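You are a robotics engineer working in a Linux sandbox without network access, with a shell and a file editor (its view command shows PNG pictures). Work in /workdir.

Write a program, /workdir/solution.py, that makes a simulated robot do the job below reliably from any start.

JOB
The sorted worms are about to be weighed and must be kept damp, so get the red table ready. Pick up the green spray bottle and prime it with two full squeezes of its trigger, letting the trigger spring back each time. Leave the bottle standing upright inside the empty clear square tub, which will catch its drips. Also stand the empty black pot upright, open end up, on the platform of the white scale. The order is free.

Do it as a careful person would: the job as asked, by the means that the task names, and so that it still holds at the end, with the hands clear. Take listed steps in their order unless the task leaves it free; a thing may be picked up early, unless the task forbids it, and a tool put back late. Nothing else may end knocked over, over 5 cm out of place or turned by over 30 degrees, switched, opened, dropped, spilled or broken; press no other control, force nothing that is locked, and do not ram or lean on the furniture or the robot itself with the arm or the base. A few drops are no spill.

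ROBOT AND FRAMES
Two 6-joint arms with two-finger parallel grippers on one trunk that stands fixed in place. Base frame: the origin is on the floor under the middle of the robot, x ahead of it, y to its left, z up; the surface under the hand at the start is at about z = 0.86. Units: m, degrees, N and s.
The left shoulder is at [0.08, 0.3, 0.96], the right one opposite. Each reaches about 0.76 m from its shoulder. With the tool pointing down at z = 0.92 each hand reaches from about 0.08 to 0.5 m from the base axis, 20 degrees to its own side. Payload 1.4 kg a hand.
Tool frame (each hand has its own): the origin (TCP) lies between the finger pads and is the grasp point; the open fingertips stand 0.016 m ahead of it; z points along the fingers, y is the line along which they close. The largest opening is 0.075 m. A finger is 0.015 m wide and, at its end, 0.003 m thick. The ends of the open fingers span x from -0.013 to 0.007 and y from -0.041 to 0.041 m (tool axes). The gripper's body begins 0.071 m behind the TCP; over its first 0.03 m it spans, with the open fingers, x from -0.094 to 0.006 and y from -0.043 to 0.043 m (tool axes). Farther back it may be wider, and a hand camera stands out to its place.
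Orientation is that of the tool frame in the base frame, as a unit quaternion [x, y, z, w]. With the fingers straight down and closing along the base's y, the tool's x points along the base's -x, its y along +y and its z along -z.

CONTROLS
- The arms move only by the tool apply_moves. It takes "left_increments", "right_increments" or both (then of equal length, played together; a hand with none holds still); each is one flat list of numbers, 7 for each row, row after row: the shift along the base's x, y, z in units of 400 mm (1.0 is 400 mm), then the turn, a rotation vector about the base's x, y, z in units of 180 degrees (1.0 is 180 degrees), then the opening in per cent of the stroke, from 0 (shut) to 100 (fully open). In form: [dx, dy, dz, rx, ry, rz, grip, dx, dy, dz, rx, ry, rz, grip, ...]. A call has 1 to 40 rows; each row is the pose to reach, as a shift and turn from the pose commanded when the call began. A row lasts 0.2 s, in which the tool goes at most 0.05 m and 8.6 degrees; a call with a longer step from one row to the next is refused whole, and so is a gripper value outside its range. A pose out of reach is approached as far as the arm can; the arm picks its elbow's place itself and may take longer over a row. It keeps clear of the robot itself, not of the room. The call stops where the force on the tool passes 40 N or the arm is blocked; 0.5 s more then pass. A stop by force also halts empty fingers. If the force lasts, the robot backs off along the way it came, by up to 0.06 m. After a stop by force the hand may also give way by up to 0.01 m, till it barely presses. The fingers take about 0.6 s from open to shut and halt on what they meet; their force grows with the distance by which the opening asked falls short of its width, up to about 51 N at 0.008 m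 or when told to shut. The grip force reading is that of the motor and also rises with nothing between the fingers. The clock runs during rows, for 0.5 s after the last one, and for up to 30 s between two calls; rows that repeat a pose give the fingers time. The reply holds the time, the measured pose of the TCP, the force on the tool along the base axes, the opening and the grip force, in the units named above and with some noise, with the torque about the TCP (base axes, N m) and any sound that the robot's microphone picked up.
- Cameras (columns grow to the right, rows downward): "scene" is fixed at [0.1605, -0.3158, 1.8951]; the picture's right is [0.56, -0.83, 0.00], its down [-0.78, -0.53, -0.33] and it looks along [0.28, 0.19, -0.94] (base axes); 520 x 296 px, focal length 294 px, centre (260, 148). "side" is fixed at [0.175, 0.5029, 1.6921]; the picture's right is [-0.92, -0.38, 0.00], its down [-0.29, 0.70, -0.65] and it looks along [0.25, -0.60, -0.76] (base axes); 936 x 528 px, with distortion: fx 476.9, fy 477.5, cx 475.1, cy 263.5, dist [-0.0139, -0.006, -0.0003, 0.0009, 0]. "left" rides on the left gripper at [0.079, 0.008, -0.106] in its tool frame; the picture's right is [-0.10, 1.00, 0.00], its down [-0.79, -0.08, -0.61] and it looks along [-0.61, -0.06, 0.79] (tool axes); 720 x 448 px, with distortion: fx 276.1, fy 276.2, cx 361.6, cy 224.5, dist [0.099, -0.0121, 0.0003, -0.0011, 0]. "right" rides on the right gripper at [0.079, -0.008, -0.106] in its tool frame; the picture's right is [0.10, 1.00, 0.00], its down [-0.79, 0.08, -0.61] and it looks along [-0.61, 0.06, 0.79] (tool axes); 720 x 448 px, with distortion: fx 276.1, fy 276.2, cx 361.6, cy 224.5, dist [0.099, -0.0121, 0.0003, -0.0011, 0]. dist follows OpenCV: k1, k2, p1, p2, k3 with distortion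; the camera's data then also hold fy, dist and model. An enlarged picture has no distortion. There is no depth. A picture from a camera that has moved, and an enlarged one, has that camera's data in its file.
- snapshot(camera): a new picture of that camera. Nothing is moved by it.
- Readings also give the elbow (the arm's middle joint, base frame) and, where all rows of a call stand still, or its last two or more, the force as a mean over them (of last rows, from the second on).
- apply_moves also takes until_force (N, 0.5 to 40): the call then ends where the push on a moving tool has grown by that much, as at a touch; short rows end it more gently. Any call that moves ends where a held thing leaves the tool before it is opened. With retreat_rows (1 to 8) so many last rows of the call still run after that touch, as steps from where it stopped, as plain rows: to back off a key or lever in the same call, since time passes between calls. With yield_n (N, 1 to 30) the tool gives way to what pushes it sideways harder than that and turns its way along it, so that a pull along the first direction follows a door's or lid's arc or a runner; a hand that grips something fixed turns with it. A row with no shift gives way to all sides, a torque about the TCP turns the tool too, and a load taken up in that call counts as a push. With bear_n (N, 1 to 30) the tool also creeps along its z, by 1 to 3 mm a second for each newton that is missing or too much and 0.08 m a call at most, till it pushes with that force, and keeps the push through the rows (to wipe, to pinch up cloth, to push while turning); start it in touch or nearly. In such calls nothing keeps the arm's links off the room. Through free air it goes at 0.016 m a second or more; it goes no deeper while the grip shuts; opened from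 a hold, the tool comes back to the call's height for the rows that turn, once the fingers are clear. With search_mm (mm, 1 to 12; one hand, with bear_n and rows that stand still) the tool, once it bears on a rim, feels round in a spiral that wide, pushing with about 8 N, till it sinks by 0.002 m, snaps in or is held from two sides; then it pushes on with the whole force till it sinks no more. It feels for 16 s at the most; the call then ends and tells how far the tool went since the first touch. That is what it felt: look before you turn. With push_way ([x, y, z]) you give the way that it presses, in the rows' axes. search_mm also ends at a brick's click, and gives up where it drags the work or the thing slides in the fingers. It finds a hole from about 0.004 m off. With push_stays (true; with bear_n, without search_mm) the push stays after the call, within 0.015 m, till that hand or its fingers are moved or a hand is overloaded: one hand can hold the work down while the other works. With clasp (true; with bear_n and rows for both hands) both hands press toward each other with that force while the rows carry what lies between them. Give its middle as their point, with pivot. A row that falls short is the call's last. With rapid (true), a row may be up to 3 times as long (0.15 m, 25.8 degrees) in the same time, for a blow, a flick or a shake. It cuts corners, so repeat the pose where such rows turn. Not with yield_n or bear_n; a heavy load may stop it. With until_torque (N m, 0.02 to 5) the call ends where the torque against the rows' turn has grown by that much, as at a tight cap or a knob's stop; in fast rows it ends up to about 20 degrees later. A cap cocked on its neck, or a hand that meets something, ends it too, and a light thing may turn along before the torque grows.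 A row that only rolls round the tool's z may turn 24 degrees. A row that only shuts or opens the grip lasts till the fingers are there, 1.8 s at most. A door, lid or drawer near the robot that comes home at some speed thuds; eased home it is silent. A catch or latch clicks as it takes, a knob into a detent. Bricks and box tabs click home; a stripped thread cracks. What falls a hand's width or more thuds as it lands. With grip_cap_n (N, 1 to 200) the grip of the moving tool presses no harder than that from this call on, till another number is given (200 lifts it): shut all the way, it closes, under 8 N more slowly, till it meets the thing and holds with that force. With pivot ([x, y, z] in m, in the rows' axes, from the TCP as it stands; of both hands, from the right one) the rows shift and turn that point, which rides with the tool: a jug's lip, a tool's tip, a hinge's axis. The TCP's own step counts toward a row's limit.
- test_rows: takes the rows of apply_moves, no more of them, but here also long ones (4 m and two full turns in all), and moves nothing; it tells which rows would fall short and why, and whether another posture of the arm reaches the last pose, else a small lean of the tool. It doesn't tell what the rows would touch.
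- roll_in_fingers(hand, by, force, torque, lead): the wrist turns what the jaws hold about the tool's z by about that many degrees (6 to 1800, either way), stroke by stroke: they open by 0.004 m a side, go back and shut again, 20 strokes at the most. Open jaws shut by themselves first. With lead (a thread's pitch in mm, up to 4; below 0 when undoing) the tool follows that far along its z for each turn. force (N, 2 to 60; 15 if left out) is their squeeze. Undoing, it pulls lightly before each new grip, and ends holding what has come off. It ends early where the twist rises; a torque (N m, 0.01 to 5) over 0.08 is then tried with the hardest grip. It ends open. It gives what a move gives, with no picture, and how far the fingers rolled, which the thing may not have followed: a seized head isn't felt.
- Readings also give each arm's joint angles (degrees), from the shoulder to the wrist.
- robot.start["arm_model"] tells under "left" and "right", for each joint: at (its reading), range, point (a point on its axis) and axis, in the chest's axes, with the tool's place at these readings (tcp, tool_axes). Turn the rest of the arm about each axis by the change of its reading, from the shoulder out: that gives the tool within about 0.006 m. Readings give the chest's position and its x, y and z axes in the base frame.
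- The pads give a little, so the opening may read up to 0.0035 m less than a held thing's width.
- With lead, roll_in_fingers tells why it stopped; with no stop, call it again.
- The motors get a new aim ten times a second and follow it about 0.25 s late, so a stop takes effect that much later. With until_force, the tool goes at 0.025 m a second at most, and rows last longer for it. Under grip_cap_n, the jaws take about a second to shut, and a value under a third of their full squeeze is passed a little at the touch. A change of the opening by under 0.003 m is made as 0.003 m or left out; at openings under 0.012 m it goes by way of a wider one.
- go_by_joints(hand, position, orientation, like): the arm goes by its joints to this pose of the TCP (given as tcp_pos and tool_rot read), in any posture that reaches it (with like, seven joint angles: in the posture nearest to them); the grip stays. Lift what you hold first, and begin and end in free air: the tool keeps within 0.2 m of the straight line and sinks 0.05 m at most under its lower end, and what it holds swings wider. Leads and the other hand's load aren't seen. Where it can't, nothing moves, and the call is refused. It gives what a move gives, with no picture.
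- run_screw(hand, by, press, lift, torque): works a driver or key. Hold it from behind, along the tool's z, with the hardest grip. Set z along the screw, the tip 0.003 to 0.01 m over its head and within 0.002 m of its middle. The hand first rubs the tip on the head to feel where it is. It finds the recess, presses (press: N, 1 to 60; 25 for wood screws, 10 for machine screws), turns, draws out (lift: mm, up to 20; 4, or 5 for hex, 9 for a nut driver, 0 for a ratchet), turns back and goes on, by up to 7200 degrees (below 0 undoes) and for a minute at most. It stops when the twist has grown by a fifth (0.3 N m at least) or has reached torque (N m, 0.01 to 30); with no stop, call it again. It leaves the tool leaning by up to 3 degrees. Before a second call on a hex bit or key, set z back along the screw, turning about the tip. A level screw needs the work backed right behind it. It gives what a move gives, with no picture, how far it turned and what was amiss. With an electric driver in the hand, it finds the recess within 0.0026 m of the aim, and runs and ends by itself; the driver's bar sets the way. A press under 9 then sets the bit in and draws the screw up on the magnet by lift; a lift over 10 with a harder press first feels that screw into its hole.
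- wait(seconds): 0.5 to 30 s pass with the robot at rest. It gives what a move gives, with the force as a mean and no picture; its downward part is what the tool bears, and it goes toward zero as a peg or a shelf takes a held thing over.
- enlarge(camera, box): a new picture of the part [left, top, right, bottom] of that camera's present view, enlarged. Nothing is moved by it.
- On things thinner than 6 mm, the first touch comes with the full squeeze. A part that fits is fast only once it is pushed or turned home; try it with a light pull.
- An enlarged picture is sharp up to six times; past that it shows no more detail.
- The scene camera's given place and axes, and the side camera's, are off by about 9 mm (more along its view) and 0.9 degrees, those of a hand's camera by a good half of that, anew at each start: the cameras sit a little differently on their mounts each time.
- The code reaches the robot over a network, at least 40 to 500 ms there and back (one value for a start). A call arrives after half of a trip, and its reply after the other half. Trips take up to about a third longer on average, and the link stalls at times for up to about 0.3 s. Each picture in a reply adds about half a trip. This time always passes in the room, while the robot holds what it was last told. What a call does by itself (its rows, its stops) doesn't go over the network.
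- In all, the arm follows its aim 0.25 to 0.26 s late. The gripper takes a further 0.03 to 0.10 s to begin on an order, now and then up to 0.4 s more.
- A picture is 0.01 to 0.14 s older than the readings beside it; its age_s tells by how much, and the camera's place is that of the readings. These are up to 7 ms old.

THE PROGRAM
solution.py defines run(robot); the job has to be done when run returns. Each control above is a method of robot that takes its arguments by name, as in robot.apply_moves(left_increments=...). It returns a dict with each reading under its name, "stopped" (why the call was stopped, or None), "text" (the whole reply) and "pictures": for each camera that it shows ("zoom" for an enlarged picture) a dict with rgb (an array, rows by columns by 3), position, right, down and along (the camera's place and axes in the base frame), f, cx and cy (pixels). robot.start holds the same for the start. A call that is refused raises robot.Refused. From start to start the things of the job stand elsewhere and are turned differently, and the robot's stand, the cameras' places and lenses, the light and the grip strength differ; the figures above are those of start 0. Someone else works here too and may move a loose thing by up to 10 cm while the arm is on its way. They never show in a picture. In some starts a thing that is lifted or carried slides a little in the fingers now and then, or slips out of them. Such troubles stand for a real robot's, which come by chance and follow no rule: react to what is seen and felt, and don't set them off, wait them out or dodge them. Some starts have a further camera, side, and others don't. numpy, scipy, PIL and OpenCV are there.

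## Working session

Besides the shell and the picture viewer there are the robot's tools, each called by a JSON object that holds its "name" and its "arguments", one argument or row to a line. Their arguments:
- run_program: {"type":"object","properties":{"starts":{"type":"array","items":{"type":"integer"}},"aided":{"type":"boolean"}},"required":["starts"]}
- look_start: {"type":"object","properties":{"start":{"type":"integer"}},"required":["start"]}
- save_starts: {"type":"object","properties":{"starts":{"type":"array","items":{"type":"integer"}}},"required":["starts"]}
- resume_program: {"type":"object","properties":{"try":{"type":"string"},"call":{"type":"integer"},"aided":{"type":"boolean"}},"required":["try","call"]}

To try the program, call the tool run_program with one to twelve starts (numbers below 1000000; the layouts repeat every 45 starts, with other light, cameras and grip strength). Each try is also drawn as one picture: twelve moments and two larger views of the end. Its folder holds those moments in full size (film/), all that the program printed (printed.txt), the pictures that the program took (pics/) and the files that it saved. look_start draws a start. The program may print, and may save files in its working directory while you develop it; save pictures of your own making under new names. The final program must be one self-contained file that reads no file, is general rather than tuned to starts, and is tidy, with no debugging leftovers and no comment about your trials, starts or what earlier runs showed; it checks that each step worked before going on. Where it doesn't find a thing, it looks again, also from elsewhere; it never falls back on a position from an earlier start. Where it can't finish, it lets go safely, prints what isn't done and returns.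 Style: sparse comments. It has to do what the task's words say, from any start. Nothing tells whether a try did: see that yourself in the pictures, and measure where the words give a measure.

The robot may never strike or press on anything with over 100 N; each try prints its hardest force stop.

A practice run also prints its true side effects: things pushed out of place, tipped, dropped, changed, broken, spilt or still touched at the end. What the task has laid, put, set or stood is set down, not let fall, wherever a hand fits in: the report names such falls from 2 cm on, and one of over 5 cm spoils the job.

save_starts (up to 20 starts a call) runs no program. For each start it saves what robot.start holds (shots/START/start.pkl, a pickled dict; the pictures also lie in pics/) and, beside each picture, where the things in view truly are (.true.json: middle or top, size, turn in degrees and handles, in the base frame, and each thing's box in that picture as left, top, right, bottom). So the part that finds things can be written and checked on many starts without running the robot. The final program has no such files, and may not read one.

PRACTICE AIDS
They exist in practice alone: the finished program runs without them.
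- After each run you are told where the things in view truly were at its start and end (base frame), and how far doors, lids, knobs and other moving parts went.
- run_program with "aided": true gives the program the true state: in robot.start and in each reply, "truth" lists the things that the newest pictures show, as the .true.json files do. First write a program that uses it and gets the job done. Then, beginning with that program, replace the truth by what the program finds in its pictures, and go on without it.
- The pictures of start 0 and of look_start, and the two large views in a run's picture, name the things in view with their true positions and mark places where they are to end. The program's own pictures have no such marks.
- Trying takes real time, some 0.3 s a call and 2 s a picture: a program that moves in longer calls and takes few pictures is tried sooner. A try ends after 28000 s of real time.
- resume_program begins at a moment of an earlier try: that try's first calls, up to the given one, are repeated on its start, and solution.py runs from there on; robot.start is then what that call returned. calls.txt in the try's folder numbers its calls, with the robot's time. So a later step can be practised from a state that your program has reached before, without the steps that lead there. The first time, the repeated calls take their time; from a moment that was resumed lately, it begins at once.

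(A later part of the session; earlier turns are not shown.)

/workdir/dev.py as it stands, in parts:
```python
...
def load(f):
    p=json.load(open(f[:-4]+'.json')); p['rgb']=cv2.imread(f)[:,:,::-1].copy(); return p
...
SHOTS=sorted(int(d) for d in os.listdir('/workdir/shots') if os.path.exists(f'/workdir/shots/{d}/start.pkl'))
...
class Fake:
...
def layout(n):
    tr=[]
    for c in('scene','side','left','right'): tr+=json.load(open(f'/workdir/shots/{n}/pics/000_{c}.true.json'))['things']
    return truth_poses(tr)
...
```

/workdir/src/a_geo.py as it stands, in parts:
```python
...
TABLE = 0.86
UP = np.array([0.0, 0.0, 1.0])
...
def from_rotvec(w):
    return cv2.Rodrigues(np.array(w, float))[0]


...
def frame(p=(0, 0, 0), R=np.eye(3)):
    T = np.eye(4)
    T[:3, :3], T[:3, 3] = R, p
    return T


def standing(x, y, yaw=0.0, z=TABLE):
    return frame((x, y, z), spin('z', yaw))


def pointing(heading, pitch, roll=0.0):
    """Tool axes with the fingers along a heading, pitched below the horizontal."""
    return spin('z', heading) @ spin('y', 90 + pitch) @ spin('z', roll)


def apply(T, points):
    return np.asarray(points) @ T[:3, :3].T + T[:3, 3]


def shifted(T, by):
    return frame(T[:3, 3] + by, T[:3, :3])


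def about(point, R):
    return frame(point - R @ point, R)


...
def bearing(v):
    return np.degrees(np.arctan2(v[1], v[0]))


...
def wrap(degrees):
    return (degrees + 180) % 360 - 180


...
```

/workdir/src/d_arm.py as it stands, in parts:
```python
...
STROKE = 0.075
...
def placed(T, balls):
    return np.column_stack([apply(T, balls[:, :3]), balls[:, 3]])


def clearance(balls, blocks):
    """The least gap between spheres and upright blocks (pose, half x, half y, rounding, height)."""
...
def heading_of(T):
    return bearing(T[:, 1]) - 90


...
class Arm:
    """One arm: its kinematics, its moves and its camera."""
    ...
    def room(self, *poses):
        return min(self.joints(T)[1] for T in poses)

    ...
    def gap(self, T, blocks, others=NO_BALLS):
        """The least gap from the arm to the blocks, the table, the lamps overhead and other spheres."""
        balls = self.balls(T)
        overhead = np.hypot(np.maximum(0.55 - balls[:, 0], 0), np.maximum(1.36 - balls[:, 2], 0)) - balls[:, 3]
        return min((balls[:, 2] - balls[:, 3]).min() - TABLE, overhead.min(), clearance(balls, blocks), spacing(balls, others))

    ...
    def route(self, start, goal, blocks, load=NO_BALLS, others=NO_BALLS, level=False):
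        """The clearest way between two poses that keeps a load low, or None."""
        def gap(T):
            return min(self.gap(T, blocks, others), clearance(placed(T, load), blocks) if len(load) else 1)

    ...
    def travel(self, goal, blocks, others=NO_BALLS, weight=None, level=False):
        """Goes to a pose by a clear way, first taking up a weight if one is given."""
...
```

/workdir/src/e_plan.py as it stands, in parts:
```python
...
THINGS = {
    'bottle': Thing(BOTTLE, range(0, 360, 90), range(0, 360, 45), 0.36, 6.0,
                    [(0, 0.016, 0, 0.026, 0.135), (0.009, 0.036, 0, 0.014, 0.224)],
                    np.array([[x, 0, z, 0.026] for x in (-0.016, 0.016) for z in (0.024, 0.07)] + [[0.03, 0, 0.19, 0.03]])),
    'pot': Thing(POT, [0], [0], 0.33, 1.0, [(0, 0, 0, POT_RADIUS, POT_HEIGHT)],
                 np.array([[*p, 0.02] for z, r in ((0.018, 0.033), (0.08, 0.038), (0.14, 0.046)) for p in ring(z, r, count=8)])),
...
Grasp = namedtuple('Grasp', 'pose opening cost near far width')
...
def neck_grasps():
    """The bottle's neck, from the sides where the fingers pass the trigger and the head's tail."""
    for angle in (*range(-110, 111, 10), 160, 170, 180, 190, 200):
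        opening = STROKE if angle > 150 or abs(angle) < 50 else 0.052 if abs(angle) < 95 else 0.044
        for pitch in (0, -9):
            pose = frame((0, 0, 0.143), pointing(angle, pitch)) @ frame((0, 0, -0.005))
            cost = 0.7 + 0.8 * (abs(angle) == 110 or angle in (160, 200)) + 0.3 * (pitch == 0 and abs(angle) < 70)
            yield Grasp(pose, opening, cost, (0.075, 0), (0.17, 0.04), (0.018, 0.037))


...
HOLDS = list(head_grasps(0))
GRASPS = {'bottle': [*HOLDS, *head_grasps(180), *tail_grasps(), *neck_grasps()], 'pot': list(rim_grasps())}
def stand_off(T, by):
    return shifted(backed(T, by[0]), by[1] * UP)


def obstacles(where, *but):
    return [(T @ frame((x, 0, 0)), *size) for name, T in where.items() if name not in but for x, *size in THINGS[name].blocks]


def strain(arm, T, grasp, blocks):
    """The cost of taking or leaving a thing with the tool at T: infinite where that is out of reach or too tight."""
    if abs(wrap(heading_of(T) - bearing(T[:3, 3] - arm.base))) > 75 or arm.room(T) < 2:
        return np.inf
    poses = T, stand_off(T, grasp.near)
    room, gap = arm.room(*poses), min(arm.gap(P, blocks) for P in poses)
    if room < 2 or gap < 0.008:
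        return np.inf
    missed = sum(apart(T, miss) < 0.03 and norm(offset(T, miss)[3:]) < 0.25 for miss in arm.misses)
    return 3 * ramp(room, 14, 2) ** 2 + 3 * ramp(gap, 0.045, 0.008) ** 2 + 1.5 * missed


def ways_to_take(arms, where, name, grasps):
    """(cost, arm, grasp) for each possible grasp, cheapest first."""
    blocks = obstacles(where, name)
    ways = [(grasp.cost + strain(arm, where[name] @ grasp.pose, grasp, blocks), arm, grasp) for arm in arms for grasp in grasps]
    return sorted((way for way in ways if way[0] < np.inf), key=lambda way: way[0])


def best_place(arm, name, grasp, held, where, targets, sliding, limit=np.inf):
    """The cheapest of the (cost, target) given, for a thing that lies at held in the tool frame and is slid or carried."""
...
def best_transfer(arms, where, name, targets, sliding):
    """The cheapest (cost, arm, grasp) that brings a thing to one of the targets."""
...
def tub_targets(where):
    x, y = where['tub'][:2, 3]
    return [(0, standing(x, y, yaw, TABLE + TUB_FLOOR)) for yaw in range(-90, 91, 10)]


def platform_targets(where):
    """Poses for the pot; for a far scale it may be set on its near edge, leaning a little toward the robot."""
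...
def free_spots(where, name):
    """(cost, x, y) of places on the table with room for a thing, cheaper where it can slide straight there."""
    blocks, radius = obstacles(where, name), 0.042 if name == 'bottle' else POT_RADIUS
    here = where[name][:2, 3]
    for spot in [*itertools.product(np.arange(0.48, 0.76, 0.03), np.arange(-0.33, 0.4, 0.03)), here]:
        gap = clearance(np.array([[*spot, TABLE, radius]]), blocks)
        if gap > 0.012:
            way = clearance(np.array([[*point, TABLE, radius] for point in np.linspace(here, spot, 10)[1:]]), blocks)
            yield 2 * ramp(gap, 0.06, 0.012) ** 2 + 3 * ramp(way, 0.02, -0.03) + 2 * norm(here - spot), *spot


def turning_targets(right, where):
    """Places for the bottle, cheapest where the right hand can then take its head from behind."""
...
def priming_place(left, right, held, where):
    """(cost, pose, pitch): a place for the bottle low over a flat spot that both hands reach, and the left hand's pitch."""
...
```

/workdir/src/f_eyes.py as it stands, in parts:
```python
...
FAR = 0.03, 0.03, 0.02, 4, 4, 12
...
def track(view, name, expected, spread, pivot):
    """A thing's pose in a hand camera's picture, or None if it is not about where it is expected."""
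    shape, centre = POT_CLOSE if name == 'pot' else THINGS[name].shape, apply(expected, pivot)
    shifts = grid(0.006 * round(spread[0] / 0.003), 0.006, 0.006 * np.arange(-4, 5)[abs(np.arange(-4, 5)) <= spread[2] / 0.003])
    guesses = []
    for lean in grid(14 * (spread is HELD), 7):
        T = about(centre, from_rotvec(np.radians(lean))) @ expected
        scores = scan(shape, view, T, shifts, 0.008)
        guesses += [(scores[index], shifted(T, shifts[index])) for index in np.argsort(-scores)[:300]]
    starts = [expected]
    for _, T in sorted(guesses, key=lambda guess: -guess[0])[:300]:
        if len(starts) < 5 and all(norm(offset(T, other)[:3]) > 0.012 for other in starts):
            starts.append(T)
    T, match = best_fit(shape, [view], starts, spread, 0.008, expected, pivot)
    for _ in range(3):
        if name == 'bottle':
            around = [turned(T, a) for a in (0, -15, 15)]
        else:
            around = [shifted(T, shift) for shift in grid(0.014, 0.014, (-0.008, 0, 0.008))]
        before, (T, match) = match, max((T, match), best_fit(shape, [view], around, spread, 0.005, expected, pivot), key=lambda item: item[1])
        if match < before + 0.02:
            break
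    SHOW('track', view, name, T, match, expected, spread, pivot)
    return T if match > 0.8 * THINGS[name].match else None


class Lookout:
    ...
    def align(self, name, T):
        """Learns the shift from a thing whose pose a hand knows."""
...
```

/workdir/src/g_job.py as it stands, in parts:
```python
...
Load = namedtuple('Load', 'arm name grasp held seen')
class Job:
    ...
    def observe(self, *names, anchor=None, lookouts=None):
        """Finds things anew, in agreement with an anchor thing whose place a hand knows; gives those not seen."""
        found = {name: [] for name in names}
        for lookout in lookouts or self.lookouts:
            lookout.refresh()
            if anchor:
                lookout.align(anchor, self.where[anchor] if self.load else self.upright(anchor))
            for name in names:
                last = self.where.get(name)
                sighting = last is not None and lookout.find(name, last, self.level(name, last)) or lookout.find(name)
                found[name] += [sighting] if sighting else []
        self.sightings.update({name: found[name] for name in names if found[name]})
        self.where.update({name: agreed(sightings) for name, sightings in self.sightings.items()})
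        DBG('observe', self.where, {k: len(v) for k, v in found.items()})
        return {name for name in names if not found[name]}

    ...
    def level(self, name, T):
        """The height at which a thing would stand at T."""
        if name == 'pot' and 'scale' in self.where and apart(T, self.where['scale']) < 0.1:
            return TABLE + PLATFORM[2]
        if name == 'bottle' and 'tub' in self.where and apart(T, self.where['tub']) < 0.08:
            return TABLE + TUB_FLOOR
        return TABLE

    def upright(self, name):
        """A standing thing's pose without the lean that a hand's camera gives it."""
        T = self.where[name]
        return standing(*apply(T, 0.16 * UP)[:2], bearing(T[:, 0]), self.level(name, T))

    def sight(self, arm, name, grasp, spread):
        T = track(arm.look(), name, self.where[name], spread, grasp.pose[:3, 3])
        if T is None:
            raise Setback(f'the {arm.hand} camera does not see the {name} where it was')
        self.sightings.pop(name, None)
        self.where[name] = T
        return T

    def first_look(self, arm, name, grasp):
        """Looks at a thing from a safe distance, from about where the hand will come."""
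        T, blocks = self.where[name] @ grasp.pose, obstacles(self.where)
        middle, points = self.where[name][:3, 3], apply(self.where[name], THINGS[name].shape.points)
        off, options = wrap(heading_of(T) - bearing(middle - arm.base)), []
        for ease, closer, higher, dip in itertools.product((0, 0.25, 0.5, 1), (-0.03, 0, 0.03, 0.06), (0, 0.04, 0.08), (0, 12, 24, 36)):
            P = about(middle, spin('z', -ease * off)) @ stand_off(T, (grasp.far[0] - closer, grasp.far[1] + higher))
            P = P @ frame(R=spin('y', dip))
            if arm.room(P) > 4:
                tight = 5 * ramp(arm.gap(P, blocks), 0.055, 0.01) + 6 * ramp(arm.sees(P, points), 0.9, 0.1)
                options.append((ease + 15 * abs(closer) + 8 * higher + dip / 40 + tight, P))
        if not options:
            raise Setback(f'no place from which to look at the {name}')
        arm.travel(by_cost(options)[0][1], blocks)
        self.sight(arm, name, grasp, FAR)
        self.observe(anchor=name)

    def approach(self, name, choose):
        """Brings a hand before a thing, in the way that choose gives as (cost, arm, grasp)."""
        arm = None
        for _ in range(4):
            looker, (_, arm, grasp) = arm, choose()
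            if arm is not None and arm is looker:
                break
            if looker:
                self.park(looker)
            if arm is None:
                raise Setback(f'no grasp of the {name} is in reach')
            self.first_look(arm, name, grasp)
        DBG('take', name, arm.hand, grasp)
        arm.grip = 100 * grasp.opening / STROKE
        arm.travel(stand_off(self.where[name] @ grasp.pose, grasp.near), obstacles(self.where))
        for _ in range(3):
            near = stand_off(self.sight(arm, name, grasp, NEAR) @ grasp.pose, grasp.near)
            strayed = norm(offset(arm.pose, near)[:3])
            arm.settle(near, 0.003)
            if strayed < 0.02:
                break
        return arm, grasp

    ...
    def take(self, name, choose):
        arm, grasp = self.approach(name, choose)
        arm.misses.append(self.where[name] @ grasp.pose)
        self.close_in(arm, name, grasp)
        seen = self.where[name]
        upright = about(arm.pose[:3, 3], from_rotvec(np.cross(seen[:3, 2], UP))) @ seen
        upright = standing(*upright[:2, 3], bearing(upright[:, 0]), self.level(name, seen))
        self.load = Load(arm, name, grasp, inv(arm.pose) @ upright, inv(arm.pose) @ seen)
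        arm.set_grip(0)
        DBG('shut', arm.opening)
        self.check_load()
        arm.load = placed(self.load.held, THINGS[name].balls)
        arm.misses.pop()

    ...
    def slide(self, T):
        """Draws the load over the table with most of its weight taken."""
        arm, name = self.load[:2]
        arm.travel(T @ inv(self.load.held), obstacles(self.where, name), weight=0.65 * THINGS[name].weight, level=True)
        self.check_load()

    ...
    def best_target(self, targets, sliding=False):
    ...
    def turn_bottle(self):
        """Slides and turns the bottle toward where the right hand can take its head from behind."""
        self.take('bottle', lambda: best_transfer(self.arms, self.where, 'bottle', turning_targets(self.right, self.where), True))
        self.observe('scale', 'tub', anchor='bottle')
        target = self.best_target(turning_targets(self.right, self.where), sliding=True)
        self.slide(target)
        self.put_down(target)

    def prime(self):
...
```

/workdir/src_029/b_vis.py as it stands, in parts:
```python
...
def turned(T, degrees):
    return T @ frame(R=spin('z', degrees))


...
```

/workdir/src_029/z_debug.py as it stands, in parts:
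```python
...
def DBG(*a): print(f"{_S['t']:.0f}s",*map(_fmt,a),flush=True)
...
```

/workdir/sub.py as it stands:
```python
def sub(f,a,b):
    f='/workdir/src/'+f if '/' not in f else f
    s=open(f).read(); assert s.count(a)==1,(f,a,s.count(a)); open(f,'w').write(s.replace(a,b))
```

```bash
cd /workdir && python3 - <<'EOF'
from sub import sub
sub('e_plan.py','''    for angle in (*range(-110, 111, 10), 160, 170, 180, 190, 200):
        opening = STROKE if angle > 150 or abs(angle) < 50 else 0.052 if abs(angle) < 95 else 0.044
        for pitch in (0, -9):
            pose = frame((0, 0, 0.143), pointing(angle, pitch)) @ frame((0, 0, -0.005))
            cost = 0.7 + 0.8 * (abs(angle) == 110 or angle in (160, 200)) + 0.3 * (pitch == 0 and abs(angle) < 70)
            yield Grasp(pose, opening, cost, (0.075, 0), (0.17, 0.04), (0.018, 0.037))
''','''    for angle in (*range(-130, 131, 10), 160, 170, 180, 190, 200):
        side = abs(wrap(angle))
        opening = STROKE if side > 150 or side < 50 else 0.052 if side < 95 else 0.042
        for pitch in (0, -9):
            pose = frame((0, 0, 0.143), pointing(angle, pitch)) @ frame((0, 0.003 * np.sign(angle) * (105 < side < 150), -0.005))
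            cost = 0.7 + {110: 0.5, 120: 1.0, 130: 1.6, 160: 0.8}.get(side, 0) + 0.3 * (pitch == 0 and side < 70)
            yield Grasp(pose, opening, cost, (0.075, 0), (0.17, 0.04), (0.018, 0.037))
''')
sub('e_plan.py','''    for spot in [*itertools.product(np.arange(0.48, 0.76, 0.03), np.arange(-0.33, 0.4, 0.03)), here]:
''','''    for spot in [(x, y) for x in np.arange(0.48, 0.76, 0.03) for y in np.arange(-0.42 if x < 0.64 else -0.33, 0.4, 0.03)] + [here]:
''')
sub('g_job.py','''        target = self.best_target(turning_targets(self.right, self.where), sliding=True)
        self.slide(target)
''','''        target = self.best_target(turning_targets(self.right, self.where), sliding=True)
        self.load.arm.misses.append(self.load.arm.pose)  # so that a turn that gains nothing is not repeated
        self.slide(target)
''')
EOF
cat > p2.py <<'EOF'
from dev import *
def desc(arm,g,T):
    P=T@g.pose; return f"{arm.hand[0]} z{g.pose[2,3]:.2f} a{wrap(heading_of(g.pose)):.0f} h{wrap(heading_of(P)-bearing(P[:3,3]-arm.base)):.0f}"
LAY=[n for n in SHOTS if n<45 and n not in(5,19,35,39) or n==50]
def case(seed):
    if seed<len(LAY): return LAY[seed],layout(LAY[seed])
    rng=np.random.default_rng(seed); n=LAY[seed%len(LAY)]
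    while True:
        W={k:shifted(T,np.r_[rng.normal(0,.012,2),0]) for k,T in layout(n).items()}
        if seed>=2*len(LAY): W['bottle']=turned(W['bottle'],rng.uniform(0,360))
        if clearance(np.array([[*W['bottle'][:3,3],.04]]),obstacles(W,'bottle'))>.02: return n,W
if __name__=='__main__':
  for seed in eval(sys.argv[1]):
    n,W=case(seed)
    t0=time.time(); r=Fake(n); L,R=Arm(r,'left'),Arm(r,'right'); d=W['bottle'][:3,3]-R.base
    s=f"d{norm(d[:2]):.2f} al{wrap(bearing(W['bottle'][:,0])-bearing(d)):4.0f}"; ok=False
    for k in range(7):
        w=ways_to_take([R],W,'bottle',HOLDS)
        if w and w[0][0]<2.5: ok=True; break
        tg=turning_targets(R,W); c,arm,g=best_transfer([L,R],W,'bottle',tg,True)
        if arm is None: s+=' NONE'; break
        s+=f' [{c:.1f} '+desc(arm,g,W['bottle']); P=W['bottle']@g.pose; W['bottle']=best_place(arm,'bottle',g,inv(g.pose),W,tg,True)[1]; s+=f" >{W['bottle'][0,3]:.2f},{W['bottle'][1,3]:.2f},{bearing(W['bottle'][:,0]):.0f}]"; arm.misses.append(P)
    if ok:
        g=w[0][2]; load=placed(inv(g.pose),THINGS['bottle'].balls); c,T,p=priming_place(L,R,inv(g.pose),W)
        if T is None: s+=' NOPRIME'; ok=False
        else:
            sl=R.route(W['bottle']@g.pose,standing(*T[:2,3],bearing(T[:,0]))@g.pose,obstacles(W,'bottle'),load,level=True)
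            s+=f' prime {c:.1f} {T[2,3]-TABLE:.2f} {"slid" if sl else "CARRY"}'
            c,T=best_place(R,'bottle',g,inv(g.pose),W,tub_targets(W),False); s+=f' tub {c:.1f}'
            if T is None: ok=False
            else: W['bottle']=T
    tg=platform_targets(W); c,arm,g=best_transfer([L,R],W,'pot',tg,False)
    s+=f' pot {c:.1f} {time.time()-t0:.0f}s'
    print(seed,n,'ok' if ok and arm else 'FAIL',k,s,flush=True)
EOF
export OMP_NUM_THREADS=1 OPENBLAS_NUM_THREADS=1; (timeout 560 python3 p2.py 'range(0,170,2)' > /tmp/pa.txt & timeout 560 python3 p2.py 'range(1,170,2)' > /tmp/pb.txt; wait); cat /tmp/pa.txt /tmp/pb.txt | awk '{print $3,$4}' | sort | uniq -c; cat /tmp/pa.txt /tmp/pb.txt | awk '$3=="FAIL" || $4>2 || $2==15 || $2==37' | cut -c1-260
```

```text
      8 FAIL 0
     41 ok 0
    105 ok 1
     11 ok 2
      3 ok 3
      1 ok 4
      1 ok 5
14 15 ok 2 d0.65 al 102 [17.4 r z0.14 a-130 h-28 >0.75,-0.27,82] [4.4 r z0.14 a-30 h50 >0.75,-0.24,-5] prime 3.6 0.04 slid tub 0.0 pot 0.0 4s
34 37 ok 3 d0.69 al-170 [12.3 r z0.20 a-180 h10 >0.66,-0.33,-133] [11.6 r z0.14 a130 h-0 >0.66,-0.33,-83] [1.4 r z0.14 a100 h20 >0.66,-0.33,-53] prime 3.1 0.04 slid tub 0.0 pot 2.0 7s
44 2 FAIL 0 d0.79 al 103 NONE pot 0.1 1s
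56 15 ok 5 d0.64 al 102 [18.4 r z0.14 a-160 h-58 >0.72,-0.33,-153] [12.7 r z0.20 a-180 h30 >0.63,-0.42,-142] [12.4 r z0.14 a170 h40 >0.63,-0.42,-132] [12.4 r z0.14 a130 h10 >0.69,-0.33,-83] [8.9 r z0.14 a120 h40 >0.63,-0.42,-72] prime 5.2 0.06 slid tub 0.0 pot
76 37 ok 3 d0.71 al-169 [12.4 r z0.20 a-180 h12 >0.66,-0.33,-133] [11.6 r z0.14 a130 h-0 >0.66,-0.33,-83] [1.4 r z0.14 a100 h20 >0.66,-0.33,-53] prime 4.4 0.04 slid tub 0.0 pot 2.0 6s
98 15 ok 1 d0.65 al -53 [2.4 r z0.20 a0 h-55 >0.75,-0.21,7] prime 5.2 0.06 slid tub 0.0 pot 0.1 2s
116 34 FAIL 0 d0.76 al 125 NONE pot 1.4 3s
118 37 ok 0 d0.69 al -13 prime 1.8 0.04 CARRY tub 0.0 pot 2.0 2s
128 2 FAIL 0 d0.78 al -71 NONE pot 0.1 1s
140 15 ok 4 d0.64 al 161 [12.9 r z0.20 a-180 h-20 >0.69,-0.18,141] [12.9 r z0.20 a-180 h-51 >0.69,-0.18,141] [14.6 r z0.20 a-180 h-51 >0.69,-0.18,-119] [6.1 r z0.14 a100 h-30 >0.72,-0.33,-43] prime 2.9 0.04 slid tub 0.0 pot 0.0 5s
158 34 FAIL 0 d0.80 al  65 NONE pot 2.3 4s
160 37 ok 0 d0.68 al   0 prime 2.8 0.04 CARRY tub 0.0 pot 2.0 2s
162 40 FAIL 0 d0.78 al 114 NONE pot 0.1 1s
49 8 FAIL 0 d0.79 al -44 NONE pot 0.1 1s
85 1 FAIL 0 d0.78 al 136 NONE pot 0.4 2s
133 8 ok 3 d0.76 al 163 [16.0 r z0.14 a-160 h3 >0.69,-0.27,133] [12.2 r z0.20 a-180 h-51 >0.66,-0.21,139] [10.5 r z0.14 a-120 h10 >0.66,-0.21,69] prime 2.3 0.04 slid tub 0.0 pot 0.1 5s
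169 1 FAIL 0 d0.78 al -40 NONE pot 0.4 2s
```

```bash
cd /workdir && python3 - <<'EOF'
from sub import sub
sub('e_plan.py','''        for pitch in (0, -9):
            pose = frame((0, 0, 0.143), pointing(angle, pitch)) @ frame((0, 0.003 * np.sign(angle) * (105 < side < 150), -0.005))
            cost = 0.7 + {110: 0.5, 120: 1.0, 130: 1.6, 160: 0.8}.get(side, 0) + 0.3 * (pitch == 0 and side < 70)
''','''        aside = np.sign(wrap(angle)) * {110: 0.003, 120: 0.003, 130: 0.003, 150: -0.007, 160: -0.004}.get(side, 0)
        for pitch, short, cost in ((0, 0.005, 0.7 + 0.3 * (side < 70)), (-9, 0.005, 0.7), (-3, 0.013, 4), (-9, 0.014, 4)):
            pose = frame((0, 0, 0.143), pointing(angle, pitch)) @ frame((0, aside, -short))
            cost += {110: 0.5, 120: 1.0, 130: 1.6, 150: 3.0, 160: 0.8}.get(side, 0)
''')
sub('e_plan.py','(*range(-130, 131, 10), 160, 170, 180, 190, 200)','(*range(-130, 131, 10), *range(150, 211, 10))')
sub('e_plan.py',"opening = STROKE if side > 150 or","opening = STROKE if side > 140 or")
EOF
cat > t0.py <<'EOF'
from p2 import *
for seed in (44,116,128,158,162,49,85,169)+tuple(LAY.index(k) for k in (1,2,8,34,40)):
    n,W=case(seed); r=Fake(n); L,R=Arm(r,'left'),Arm(r,'right'); d=W['bottle'][:3,3]-R.base; B=obstacles(W,'bottle')
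    s=f"{seed} {n} d{norm(d[:2]):.3f} al{wrap(bearing(W['bottle'][:,0])-bearing(d)):4.0f}"
    o=[]
    for g in GRASPS['bottle']:
        T=W['bottle']@g.pose
        if abs(wrap(heading_of(T)-bearing(d)))<75:
            N=stand_off(T,g.near); room=R.room(T,N); gap=min(R.gap(T,B),R.gap(N,B))*1000
            o.append((min(room-2,gap-8),f"[{desc(R,g,W['bottle'])} p{-np.degrees(np.arcsin(g.pose[2,2])):.0f} c{g.cost:.1f} r{room:.0f} g{gap:.0f}]"))
    print(s,*[b for a,b in sorted(o)[::-1][:3]])
EOF
OMP_NUM_THREADS=1 python3 t0.py
```

```text
44 2 d0.793 al 103 [r z0.14 a-100 h4 p-9 c4.0 r-1 g7] [r z0.14 a-110 h-6 p-9 c4.5 r-2 g6] [r z0.14 a-100 h4 p-3 c4.0 r-7 g20]
116 34 d0.764 al 125 [r z0.14 a-150 h-26 p-9 c7.0 r3 g23] [r z0.14 a-150 h-26 p-3 c7.0 r-2 g35] [r z0.14 a-150 h-25 p-9 c3.7 r-5 g24]
128 2 d0.777 al -71 [r z0.14 a60 h-11 p-9 c0.7 r2 g8] [r z0.14 a50 h-22 p-9 c4.0 r-1 g10] [r z0.14 a90 h19 p-9 c0.7 r-6 g1]
158 34 d0.798 al  65 [r z0.14 a-70 h-5 p-9 c4.0 r-7 g5] [r z0.14 a-70 h-5 p-3 c4.0 r-13 g4] [r z0.14 a-80 h-16 p-9 c4.0 r-15 g16]
162 40 d0.775 al 114 [r z0.14 a-130 h-16 p-9 c5.6 r8 g16] [r z0.14 a-130 h-16 p-3 c5.6 r3 g12] [r z0.14 a-130 h-16 p-9 c2.3 r-0 g18]
49 8 d0.785 al -44 [r z0.14 a50 h6 p-9 c4.0 r5 g23] [r z0.14 a40 h-4 p-9 c4.0 r6 g7] [r z0.14 a40 h-4 p-3 c4.0 r0 g11]
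85 1 d0.785 al 136 [r z0.14 a-130 h7 p-9 c5.6 r6 g23] [r z0.14 a-130 h7 p-3 c5.6 r-0 g35] [r z0.14 a-150 h-14 p-9 c7.0 r-1 g23]
169 1 d0.782 al -40 [r z0.14 a40 h0 p-9 c4.0 r11 g23] [r z0.14 a30 h-10 p-9 c4.0 r7 g23] [r z0.14 a50 h10 p-9 c4.0 r7 g23]
1 1 d0.771 al  71 [r z0.14 a-80 h-9 p-9 c4.0 r18 g23] [r z0.14 a-70 h1 p-9 c4.0 r21 g23] [r z0.14 a-60 h12 p-9 c4.0 r16 g23]
2 2 d0.776 al 103 [r z0.14 a-120 h-17 p-9 c5.0 r7 g20] [r z0.14 a-110 h-6 p-9 c1.2 r6 g17] [r z0.14 a-100 h3 p-9 c0.7 r7 g12]
7 8 d0.774 al -43 [r z0.14 a50 h7 p-9 c4.0 r16 g23] [r z0.14 a50 h7 p-3 c4.0 r10 g34] [r z0.14 a40 h-3 p-9 c0.7 r8 g17]
32 34 d0.771 al  13 [r z0.14 a-30 h-17 p-9 c4.0 r10 g23] [r z0.20 a0 h13 p-5 c2.0 r6 g20] [r z0.14 a-30 h-17 p-3 c4.0 r5 g29]
36 40 d0.770 al-107 [r z0.14 a100 h-7 p-9 c0.7 r11 g21] [r z0.14 a90 h-18 p-9 c4.0 r11 g23] [r z0.14 a100 h-7 p-9 c4.0 r20 g14]
```

```bash
cd /workdir && python3 - <<'EOF'
from sub import sub
sub('e_plan.py','if room < 2 or gap < 0.008:','if room < 2 or gap < 0.005:')
sub('g_job.py',"lookout.align(anchor, self.where[anchor] if self.load else self.upright(anchor))","lookout.align(anchor, self.where[anchor])")
sub('g_job.py','''    def upright(self, name):
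        """A standing thing's pose without the lean that a hand's camera gives it."""
        T = self.where[name]
        return standing(*apply(T, 0.16 * UP)[:2], bearing(T[:, 0]), self.level(name, T))
''','''    def upright(self, name, T, pivot):
        """A standing thing's pose without the lean that a hand's camera gives it."""
        T = about(pivot, from_rotvec(np.cross(T[:3, 2], UP))) @ T
        return standing(*T[:2, 3], bearing(T[:, 0]), self.level(name, T))
''')
sub('g_job.py','''        """Looks at a thing from a safe distance, from about where the hand will come."""
''','''        """Looks at a thing from a safe distance, from about where the hand will come; gives the pose seen."""
''')
sub('g_job.py','''        self.sight(arm, name, grasp, FAR)
        self.observe(anchor=name)
''','''        seen = self.sight(arm, name, grasp, FAR)
        self.where[name] = self.upright(name, seen, (seen @ grasp.pose)[:3, 3])
        self.observe(anchor=name)
        return seen
''')
sub('g_job.py','''            self.first_look(arm, name, grasp)
        DBG('take', name, arm.hand, grasp)
        arm.grip = 100 * grasp.opening / STROKE
        arm.travel(stand_off(self.where[name] @ grasp.pose, grasp.near), obstacles(self.where))
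''','''            seen = self.first_look(arm, name, grasp)
        DBG('take', name, arm.hand, grasp)
        arm.grip = 100 * grasp.opening / STROKE
        arm.travel(stand_off(seen @ grasp.pose, grasp.near), obstacles(self.where))
        self.where[name] = seen
''')
sub('g_job.py','''        upright = about(arm.pose[:3, 3], from_rotvec(np.cross(seen[:3, 2], UP))) @ seen
        upright = standing(*upright[:2, 3], bearing(upright[:, 0]), self.level(name, seen))
        self.load = Load(arm, name, grasp, inv(arm.pose) @ upright, inv(arm.pose) @ seen)
''','''        self.load = Load(arm, name, grasp, inv(arm.pose) @ self.upright(name, seen, arm.pose[:3, 3]), inv(arm.pose) @ seen)
''')
sub('f_eyes.py','around = [turned(T, a) for a in (0, -15, 15)]','around = [turned(T, a) for a in (0, -15, 15)]')
EOF
python3 build.py; cp -r src src_031
```

```text
(no output)
```

{"name": "run_program", "arguments": {
  "starts": [15,37,10,11,16,17,18,20,22,24,26,28],
  "aided": true
}}

```text
start 15: the program ran to its end; ended at 365 s after 281 calls; force stops 0; side effects: weigh tub was pushed out of place; picture: runs/031_start15/film.png
truly, at the start (base frame, m): water mister middle [0.696, -0.17, 0.972], turned -67.0 degrees; water mister trigger middle [0.684, -0.142, 1.04], turned to -0.0 degrees (shut 0.0, open 20.0); weigh tub top [0.534, -0.274, 0.864], turned -92.0 degrees; black pot middle [0.484, 0.312, 0.936], turned 21.0 degrees; scale platform top [0.571, 0.023, 0.889], turned 0.0 degrees; clear weighing tub middle [0.534, -0.274, 0.899], turned -92.0 degrees; scale power key middle [0.49, -0.069, 0.882], slid to -0.0 (shut 0.0, open 0.002); scale middle [0.571, 0.0, 0.875], turned 0.0 degrees; tare key middle [0.652, -0.069, 0.882], slid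 to -0.0 (shut 0.0, open 0.002)
truly, at the end (base frame, m): water mister middle [0.489, -0.292, 0.976], turned -140.0 degrees; water mister trigger middle [0.513, -0.272, 1.044], turned to -0.0 degrees (shut 0.0, open 20.0); weigh tub top [0.474, -0.287, 0.864], turned -66.0 degrees; black pot middle [0.572, 0.019, 0.966], turned -51.0 degrees
truly, parts that move: water mister trigger turns from 0 (shut) to 20 (open) degrees: -0 at the start, -0 to 20 on the way, -0 at the end; scale power key slides from 0 (shut) to 2 (open) mm: -0 at the start, -0 to -0 on the way, -0 at the end; tare key slides from 0 (shut) to 2 (open) mm: -0 at the start, -0 to -0 on the way, -0 at the end; small lamp turns from -30 (shut) to 30 (open) degrees: 0 at the start, 0 to 0 on the way, 0 at the end; small lamp knob turns from 0 (shut) to 90 (open) degrees: 90 at the start, 90 to 90 on the way, 90 at the end
The job is done.

start 37: the program ran to its end; ended at 433 s after 233 calls; force stops 0; side effects: none; picture: runs/031_start37/film.png
truly, at the start (base frame, m): water mister middle [0.717, -0.109, 0.972], turned 26.0 degrees; water mister trigger middle [0.69, -0.122, 1.04], turned to -0.0 degrees (shut 0.0, open 20.0); weigh tub top [0.51, -0.158, 0.864], turned 97.0 degrees; black pot middle [0.447, 0.321, 0.936], turned -153.0 degrees; scale platform top [0.767, 0.089, 0.889], turned 78.0 degrees; clear weighing tub middle [0.51, -0.158, 0.899], turned 97.0 degrees; scale middle [0.79, 0.084, 0.875], turned 78.0 degrees; tare key middle [0.874, 0.149, 0.882], slid to -0.0 (shut 0.0, open 0.002)
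truly, at the end (base frame, m): water mister middle [0.514, -0.151, 0.976], turned -109.0 degrees; water mister trigger middle [0.524, -0.122, 1.044], turned to -0.0 degrees (shut 0.0, open 20.0); weigh tub top [0.51, -0.158, 0.864], turned 96.0 degrees; black pot middle [0.765, 0.082, 0.966], turned 159.0 degrees
truly, parts that move: water mister trigger turns from 0 (shut) to 20 (open) degrees: -0 at the start, -0 to 20 on the way, -0 at the end; tare key slides from 0 (shut) to 2 (open) mm: -0 at the start, -0 to -0 on the way, -0 at the end; scale power key slides from 0 (shut) to 2 (open) mm: -0 at the start, -0 to -0 on the way, -0 at the end; small lamp turns from -30 (shut) to 30 (open) degrees: 0 at the start, 0 to 0 on the way, 0 at the end
The job is done.

start 10: the program ran to its end; ended at 219 s after 165 calls; force stops 0; side effects: none; picture: runs/031_start10/film.png
truly, at the start (base frame, m): water mister middle [0.641, -0.054, 0.972], turned -101.0 degrees; water mister trigger middle [0.647, -0.024, 1.04], turned to -0.0 degrees (shut 0.0, open 20.0); weigh tub top [0.497, -0.251, 0.864], turned -66.0 degrees; black pot middle [0.491, 0.338, 0.936], turned 159.0 degrees; scale platform top [0.466, 0.079, 0.889], turned -126.0 degrees; scale power key middle [0.438, 0.198, 0.882], slid to -0.0 (shut 0.0, open 0.002); tare key middle [0.344, 0.067, 0.882], slid to -0.0 (shut 0.0, open 0.002); clear weighing tub middle [0.497, -0.251, 0.899], turned -66.0 degrees; scale middle [0.447, 0.093, 0.875], turned -126.0 degrees
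truly, at the end (base frame, m): water mister middle [0.503, -0.234, 0.976], turned -127.0 degrees; water mister trigger middle [0.521, -0.209, 1.044], turned to -0.0 degrees (shut 0.0, open 20.0); weigh tub top [0.497, -0.251, 0.864], turned -65.0 degrees; black pot middle [0.464, 0.084, 0.966], turned 140.0 degrees; scale platform top [0.466, 0.079, 0.889], turned -126.0 degrees
truly, parts that move: water mister trigger turns from 0 (shut) to 20 (open) degrees: -0 at the start, -0 to 20 on the way, -0 at the end; scale power key slides from 0 (shut) to 2 (open) mm: -0 at the start, -0 to -0 on the way, -0 at the end; tare key slides from 0 (shut) to 2 (open) mm: -0 at the start, -0 to -0 on the way, -0 at the end; small lamp turns from -30 (shut) to 30 (open) degrees: 0 at the start, 0 to 0 on the way, 0 at the end; small lamp knob turns from 0 (shut) to 90 (open) degrees: 90 at the start, 90 to 90 on the way, 90 at the end
The job is done.

start 11: the program ran to its end; ended at 375 s after 236 calls; force stops 0; side effects: none; picture: runs/031_start11/film.png
truly, at the start (base frame, m): water mister middle [0.563, -0.086, 0.972], turned 87.0 degrees; water mister trigger middle [0.561, -0.117, 1.04], turned to -0.0 degrees (shut 0.0, open 20.0); weigh tub top [0.46, -0.277, 0.864], turned -27.0 degrees; black pot middle [0.518, 0.409, 0.936], turned -170.0 degrees; scale platform top [0.595, 0.142, 0.889], turned 1.0 degrees; clear weighing tub middle [0.46, -0.277, 0.899], turned -27.0 degrees; scale power key middle [0.515, 0.049, 0.882], slid to -0.0 (shut 0.0, open 0.002); scale middle [0.595, 0.119, 0.875], turned 1.0 degrees
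truly, at the end (base frame, m): water mister middle [0.461, -0.266, 0.976], turned -129.0 degrees; water mister trigger middle [0.481, -0.242, 1.044], turned to -0.0 degrees (shut 0.0, open 20.0); black pot middle [0.59, 0.144, 0.966], turned 155.0 degrees
truly, parts that move: water mister trigger turns from 0 (shut) to 20 (open) degrees: -0 at the start, -0 to 20 on the way, -0 at the end; scale power key slides from 0 (shut) to 2 (open) mm: -0 at the start, -0 to -0 on the way, -0 at the end; tare key slides from 0 (shut) to 2 (open) mm: -0 at the start, -0 to -0 on the way, -0 at the end; small lamp turns from -30 (shut) to 30 (open) degrees: 0 at the start, 0 to 0 on the way, 0 at the end; small lamp knob turns from 0 (shut) to 90 (open) degrees: 90 at the start, 90 to 90 on the way, 90 at the end
The job is done.

start 16: the program ran to its end; ended at 339 s after 204 calls; force stops 0; side effects: none; picture: runs/031_start16/film.png
truly, at the start (base frame, m): water mister middle [0.733, -0.164, 0.972], turned 90.0 degrees; water mister trigger middle [0.733, -0.195, 1.04], turned to -0.0 degrees (shut 0.0, open 20.0); weigh tub top [0.453, -0.46, 0.864], turned -82.0 degrees; black pot middle [0.466, 0.294, 0.936], turned 150.0 degrees; scale platform top [0.499, -0.039, 0.889], turned -77.0 degrees; tare key middle [0.427, -0.139, 0.882], slid to -0.0 (shut 0.0, open 0.002); clear weighing tub middle [0.453, -0.46, 0.899], turned -82.0 degrees; scale power key middle [0.391, 0.019, 0.882], slid to -0.0 (shut 0.0, open 0.002); scale middle [0.476, -0.045, 0.875], turned -77.0 degrees
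truly, at the end (base frame, m): water mister middle [0.456, -0.445, 0.976], turned -149.0 degrees; water mister trigger middle [0.482, -0.429, 1.044], turned to -0.0 degrees (shut 0.0, open 20.0); weigh tub top [0.453, -0.46, 0.864], turned -82.0 degrees; black pot middle [0.499, -0.037, 0.966], turned 89.0 degrees; scale platform top [0.499, -0.039, 0.889], turned -77.0 degrees; clear weighing tub middle [0.453, -0.46, 0.899], turned -82.0 degrees
truly, parts that move: water mister trigger turns from 0 (shut) to 20 (open) degrees: -0 at the start, -0 to 20 on the way, -0 at the end; tare key slides from 0 (shut) to 2 (open) mm: -0 at the start, -0 to -0 on the way, -0 at the end; scale power key slides from 0 (shut) to 2 (open) mm: -0 at the start, -0 to -0 on the way, -0 at the end; small lamp turns from -30 (shut) to 30 (open) degrees: 0 at the start, 0 to 0 on the way, 0 at the end; small lamp knob turns from 0 (shut) to 90 (open) degrees: 90 at the start, 90 to 90 on the way, 90 at the end
The job is done.

start 17: the program ran to its end; ended at 267 s after 196 calls; force stops 0; side effects: none; picture: runs/031_start17/film.png
truly, at the start (base frame, m): water mister middle [0.738, -0.252, 0.972], turned -55.0 degrees; water mister trigger middle [0.721, -0.227, 1.04], turned to -0.0 degrees (shut 0.0, open 20.0); weigh tub top [0.492, -0.448, 0.864], turned 81.0 degrees; black pot middle [0.386, 0.142, 0.936], turned 88.0 degrees; scale platform top [0.428, -0.129, 0.889], turned 93.0 degrees; scale middle [0.451, -0.127, 0.875], turned 93.0 degrees; clear weighing tub middle [0.492, -0.448, 0.899], turned 81.0 degrees; scale power key middle [0.524, -0.205, 0.882], slid to -0.0 (shut 0.0, open 0.002); tare key middle [0.516, -0.043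, 0.882], slid to -0.0 (shut 0.0, open 0.002)
truly, at the end (base frame, m): water mister middle [0.491, -0.454, 0.976], turned -158.0 degrees; water mister trigger middle [0.519, -0.443, 1.044], turned to -0.0 degrees (shut 0.0, open 20.0); weigh tub top [0.492, -0.448, 0.864], turned 81.0 degrees; black pot middle [0.426, -0.139, 0.966], turned 20.0 degrees; scale platform top [0.428, -0.129, 0.889], turned 93.0 degrees
truly, parts that move: water mister trigger turns from 0 (shut) to 20 (open) degrees: -0 at the start, -0 to 20 on the way, -0 at the end; scale power key slides from 0 (shut) to 2 (open) mm: -0 at the start, -0 to -0 on the way, -0 at the end; tare key slides from 0 (shut) to 2 (open) mm: -0 at the start, -0 to -0 on the way, -0 at the end; small lamp turns from -30 (shut) to 30 (open) degrees: 0 at the start, 0 to 0 on the way, 0 at the end
The job is done.

start 18: the program ran to its end; ended at 299 s after 216 calls; force stops 0; side effects: none; picture: runs/031_start18/film.png
truly, at the start (base frame, m): water mister middle [0.754, -0.033, 0.972], turned -80.0 degrees; water mister trigger middle [0.749, -0.002, 1.04], turned to -0.0 degrees (shut 0.0, open 20.0); weigh tub top [0.475, -0.341, 0.864], turned 18.0 degrees; black pot middle [0.421, 0.427, 0.936], turned -19.0 degrees; scale platform top [0.685, 0.231, 0.889], turned -50.0 degrees; clear weighing tub middle [0.475, -0.341, 0.899], turned 18.0 degrees; scale power key middle [0.562, 0.234, 0.882], slid to -0.0 (shut 0.0, open 0.002); scale middle [0.666, 0.216, 0.875], turned -50.0 degrees; tare key middle [0.666, 0.11, 0.882], slid to -0.0 (shut 0.0, open 0.002)
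truly, at the end (base frame, m): water mister middle [0.48, -0.31, 0.976], turned -136.0 degrees; water mister trigger middle [0.502, -0.288, 1.044], turned to -0.0 degrees (shut 0.0, open 20.0); black pot middle [0.682, 0.231, 0.966], turned -28.0 degrees; scale platform top [0.685, 0.231, 0.889], turned -50.0 degrees
truly, parts that move: water mister trigger turns from 0 (shut) to 20 (open) degrees: -0 at the start, -0 to 20 on the way, -0 at the end; scale power key slides from 0 (shut) to 2 (open) mm: -0 at the start, -0 to -0 on the way, -0 at the end; tare key slides from 0 (shut) to 2 (open) mm: -0 at the start, -0 to -0 on the way, -0 at the end; small lamp turns from -30 (shut) to 30 (open) degrees: 0 at the start, 0 to 0 on the way, 0 at the end; small lamp knob turns from 0 (shut) to 90 (open) degrees: 90 at the start, 90 to 90 on the way, 90 at the end
The job is done.

start 20: the program ran to its end; ended at 225 s after 152 calls; force stops 0; side effects: none; picture: runs/031_start20/film.png
truly, at the start (base frame, m): water mister middle [0.667, -0.117, 0.972], turned -106.0 degrees; water mister trigger middle [0.676, -0.087, 1.04], turned to -0.0 degrees (shut 0.0, open 20.0); weigh tub top [0.489, -0.319, 0.864], turned -32.0 degrees; black pot middle [0.432, 0.336, 0.936], turned -125.0 degrees; scale platform top [0.662, 0.137, 0.889], turned 94.0 degrees; clear weighing tub middle [0.489, -0.319, 0.899], turned -32.0 degrees; scale middle [0.685, 0.139, 0.875], turned 94.0 degrees
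truly, at the end (base frame, m): water mister middle [0.505, -0.324, 0.976], turned -150.0 degrees; water mister trigger middle [0.532, -0.308, 1.044], turned to -0.0 degrees (shut 0.0, open 20.0); weigh tub top [0.489, -0.319, 0.864], turned -32.0 degrees; black pot middle [0.669, 0.138, 0.966], turned -136.0 degrees; scale platform top [0.662, 0.137, 0.889], turned 94.0 degrees
truly, parts that move: water mister trigger turns from 0 (shut) to 20 (open) degrees: -0 at the start, -0 to 20 on the way, -0 at the end; small lamp turns from -30 (shut) to 30 (open) degrees: 0 at the start, 0 to 0 on the way, 0 at the end; scale power key slides from 0 (shut) to 2 (open) mm: -0 at the start, -0 to -0 on the way, -0 at the end; tare key slides from 0 (shut) to 2 (open) mm: -0 at the start, -0 to -0 on the way, -0 at the end; small lamp knob turns from 0 (shut) to 90 (open) degrees: 90 at the start, 90 to 90 on the way, 90 at the end
The job is done.

start 22: the program ran to its end; ended at 238 s after 155 calls; force stops 0; side effects: none; picture: runs/031_start22/film.png
truly, at the start (base frame, m): water mister middle [0.693, -0.067, 0.972], turned 177.0 degrees; water mister trigger middle [0.724, -0.069, 1.04], turned to -0.0 degrees (shut 0.0, open 20.0); weigh tub top [0.492, -0.166, 0.864], turned 87.0 degrees; black pot middle [0.385, 0.201, 0.936], turned -113.0 degrees; scale platform top [0.628, 0.187, 0.889], turned 49.0 degrees; scale middle [0.646, 0.171, 0.875], turned 49.0 degrees; clear weighing tub middle [0.492, -0.166, 0.899], turned 87.0 degrees; tare key middle [0.751, 0.188, 0.882], slid to -0.0 (shut 0.0, open 0.002); scale power key middle [0.644, 0.065, 0.882], slid to -0.0 (shut 0.0, open 0.002); bait cup middle [0.93, 0.3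, 0.897], turned -90.0 degrees; sponge middle [0.9, 0.14, 0.876]; bait cup lid middle [0.93, 0.3, 0.933], turned -90.0 degrees; small lamp plug middle [0.85, 0.546, 1.017], turned 0.0 degrees
truly, at the end (base frame, m): water mister middle [0.501, -0.145, 0.976], turned -119.0 degrees; water mister trigger middle [0.516, -0.119, 1.044], turned to -0.0 degrees (shut 0.0, open 20.0); weigh tub top [0.492, -0.166, 0.864], turned 87.0 degrees; black pot middle [0.635, 0.19, 0.966], turned -162.0 degrees; scale platform top [0.628, 0.187, 0.889], turned 49.0 degrees
truly, parts that move: water mister trigger turns from 0 (shut) to 20 (open) degrees: -0 at the start, -0 to 20 on the way, -0 at the end; tare key slides from 0 (shut) to 2 (open) mm: -0 at the start, -0 to -0 on the way, -0 at the end; scale power key slides from 0 (shut) to 2 (open) mm: -0 at the start, -0 to -0 on the way, -0 at the end; small lamp turns from -30 (shut) to 30 (open) degrees: 0 at the start, 0 to 0 on the way, 0 at the end
The job is done.

start 24: the program ran to its end; ended at 282 s after 212 calls; force stops 0; side effects: none; picture: runs/031_start24/film.png
truly, at the start (base frame, m): water mister middle [0.716, -0.118, 0.972], turned -83.0 degrees; water mister trigger middle [0.712, -0.087, 1.04], turned to -0.0 degrees (shut 0.0, open 20.0); weigh tub top [0.554, -0.337, 0.864], turned 157.0 degrees; black pot middle [0.571, 0.321, 0.936], turned 171.0 degrees; scale platform top [0.628, 0.069, 0.889], turned -93.0 degrees; scale power key middle [0.54, 0.155, 0.882], slid to -0.0 (shut 0.0, open 0.002); clear weighing tub middle [0.554, -0.337, 0.899], turned 157.0 degrees; scale middle [0.605, 0.071, 0.875], turned -93.0 degrees; tare key middle [0.532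, -0.007, 0.882], slid to -0.0 (shut 0.0, open 0.002)
truly, at the end (base frame, m): water mister middle [0.568, -0.329, 0.976], turned -139.0 degrees; water mister trigger middle [0.591, -0.31, 1.044], turned to -0.0 degrees (shut 0.0, open 20.0); black pot middle [0.631, 0.068, 0.966], turned 149.0 degrees; scale platform top [0.628, 0.069, 0.889], turned -93.0 degrees
truly, parts that move: water mister trigger turns from 0 (shut) to 20 (open) degrees: -0 at the start, -0 to 20 on the way, -0 at the end; scale power key slides from 0 (shut) to 2 (open) mm: -0 at the start, -0 to -0 on the way, -0 at the end; tare key slides from 0 (shut) to 2 (open) mm: -0 at the start, -0 to -0 on the way, -0 at the end; small lamp turns from -30 (shut) to 30 (open) degrees: 0 at the start, 0 to 0 on the way, 0 at the end; small lamp knob turns from 0 (shut) to 90 (open) degrees: 90 at the start, 90 to 90 on the way, 90 at the end
The job is done.

start 26: the program ran to its end; ended at 359 s after 242 calls; force stops 0; side effects: none; picture: runs/031_start26/film.png
truly, at the start (base frame, m): water mister middle [0.702, -0.102, 0.972], turned 72.0 degrees; water mister trigger middle [0.693, -0.131, 1.04], turned to -0.0 degrees (shut 0.0, open 20.0); weigh tub top [0.475, -0.166, 0.864], turned -103.0 degrees; black pot middle [0.481, 0.362, 0.936], turned -99.0 degrees; scale platform top [0.663, 0.07, 0.889], turned -90.0 degrees; clear weighing tub middle [0.475, -0.166, 0.899], turned -103.0 degrees; scale power key middle [0.57, 0.151, 0.882], slid to -0.0 (shut 0.0, open 0.002); tare key middle [0.57, -0.011, 0.882], slid to -0.0 (shut 0.0, open 0.002); scale middle [0.639, 0.07, 0.875], turned -90.0 degrees
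truly, at the end (base frame, m): water mister middle [0.485, -0.157, 0.976], turned -127.0 degrees; water mister trigger middle [0.504, -0.133, 1.044], turned to -0.0 degrees (shut 0.0, open 20.0); weigh tub top [0.475, -0.166, 0.864], turned -103.0 degrees; black pot middle [0.655, 0.068, 0.966], turned -118.0 degrees; scale platform top [0.663, 0.07, 0.889], turned -90.0 degrees
truly, parts that move: water mister trigger turns from 0 (shut) to 20 (open) degrees: -0 at the start, -0 to 20 on the way, -0 at the end; scale power key slides from 0 (shut) to 2 (open) mm: -0 at the start, -0 to -0 on the way, -0 at the end; tare key slides from 0 (shut) to 2 (open) mm: -0 at the start, -0 to -0 on the way, -0 at the end; small lamp turns from -30 (shut) to 30 (open) degrees: 0 at the start, 0 to 0 on the way, 0 at the end
The job is done.

start 28: the program ran to its end; ended at 313 s after 200 calls; force stops 0; side effects: none; picture: runs/031_start28/film.png
truly, at the start (base frame, m): water mister middle [0.743, -0.183, 0.972], turned -132.0 degrees; water mister trigger middle [0.763, -0.16, 1.04], turned to -0.0 degrees (shut 0.0, open 20.0); weigh tub top [0.438, -0.255, 0.864], turned 132.0 degrees; black pot middle [0.432, 0.173, 0.936], turned -151.0 degrees; scale platform top [0.684, 0.007, 0.889], turned 170.0 degrees; clear weighing tub middle [0.438, -0.255, 0.899], turned 132.0 degrees; tare key middle [0.621, 0.112, 0.882], slid to -0.0 (shut 0.0, open 0.002)
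truly, at the end (base frame, m): water mister middle [0.455, -0.246, 0.976], turned -138.0 degrees; water mister trigger middle [0.478, -0.226, 1.044], turned to -0.0 degrees (shut 0.0, open 20.0); black pot middle [0.678, 0.011, 0.966], turned 166.0 degrees; scale platform top [0.684, 0.007, 0.889], turned 170.0 degrees
truly, parts that move: water mister trigger turns from 0 (shut) to 20 (open) degrees: -0 at the start, -0 to 20 on the way, -0 at the end; tare key slides from 0 (shut) to 2 (open) mm: -0 at the start, -0 to -0 on the way, -0 at the end; scale power key slides from 0 (shut) to 2 (open) mm: -0 at the start, -0 to -0 on the way, -0 at the end; small lamp turns from -30 (shut) to 30 (open) degrees: 0 at the start, 0 to 0 on the way, 0 at the end; small lamp knob turns from 0 (shut) to 90 (open) degrees: 90 at the start, 90 to 90 on the way, 90 at the end
The job is done.
```

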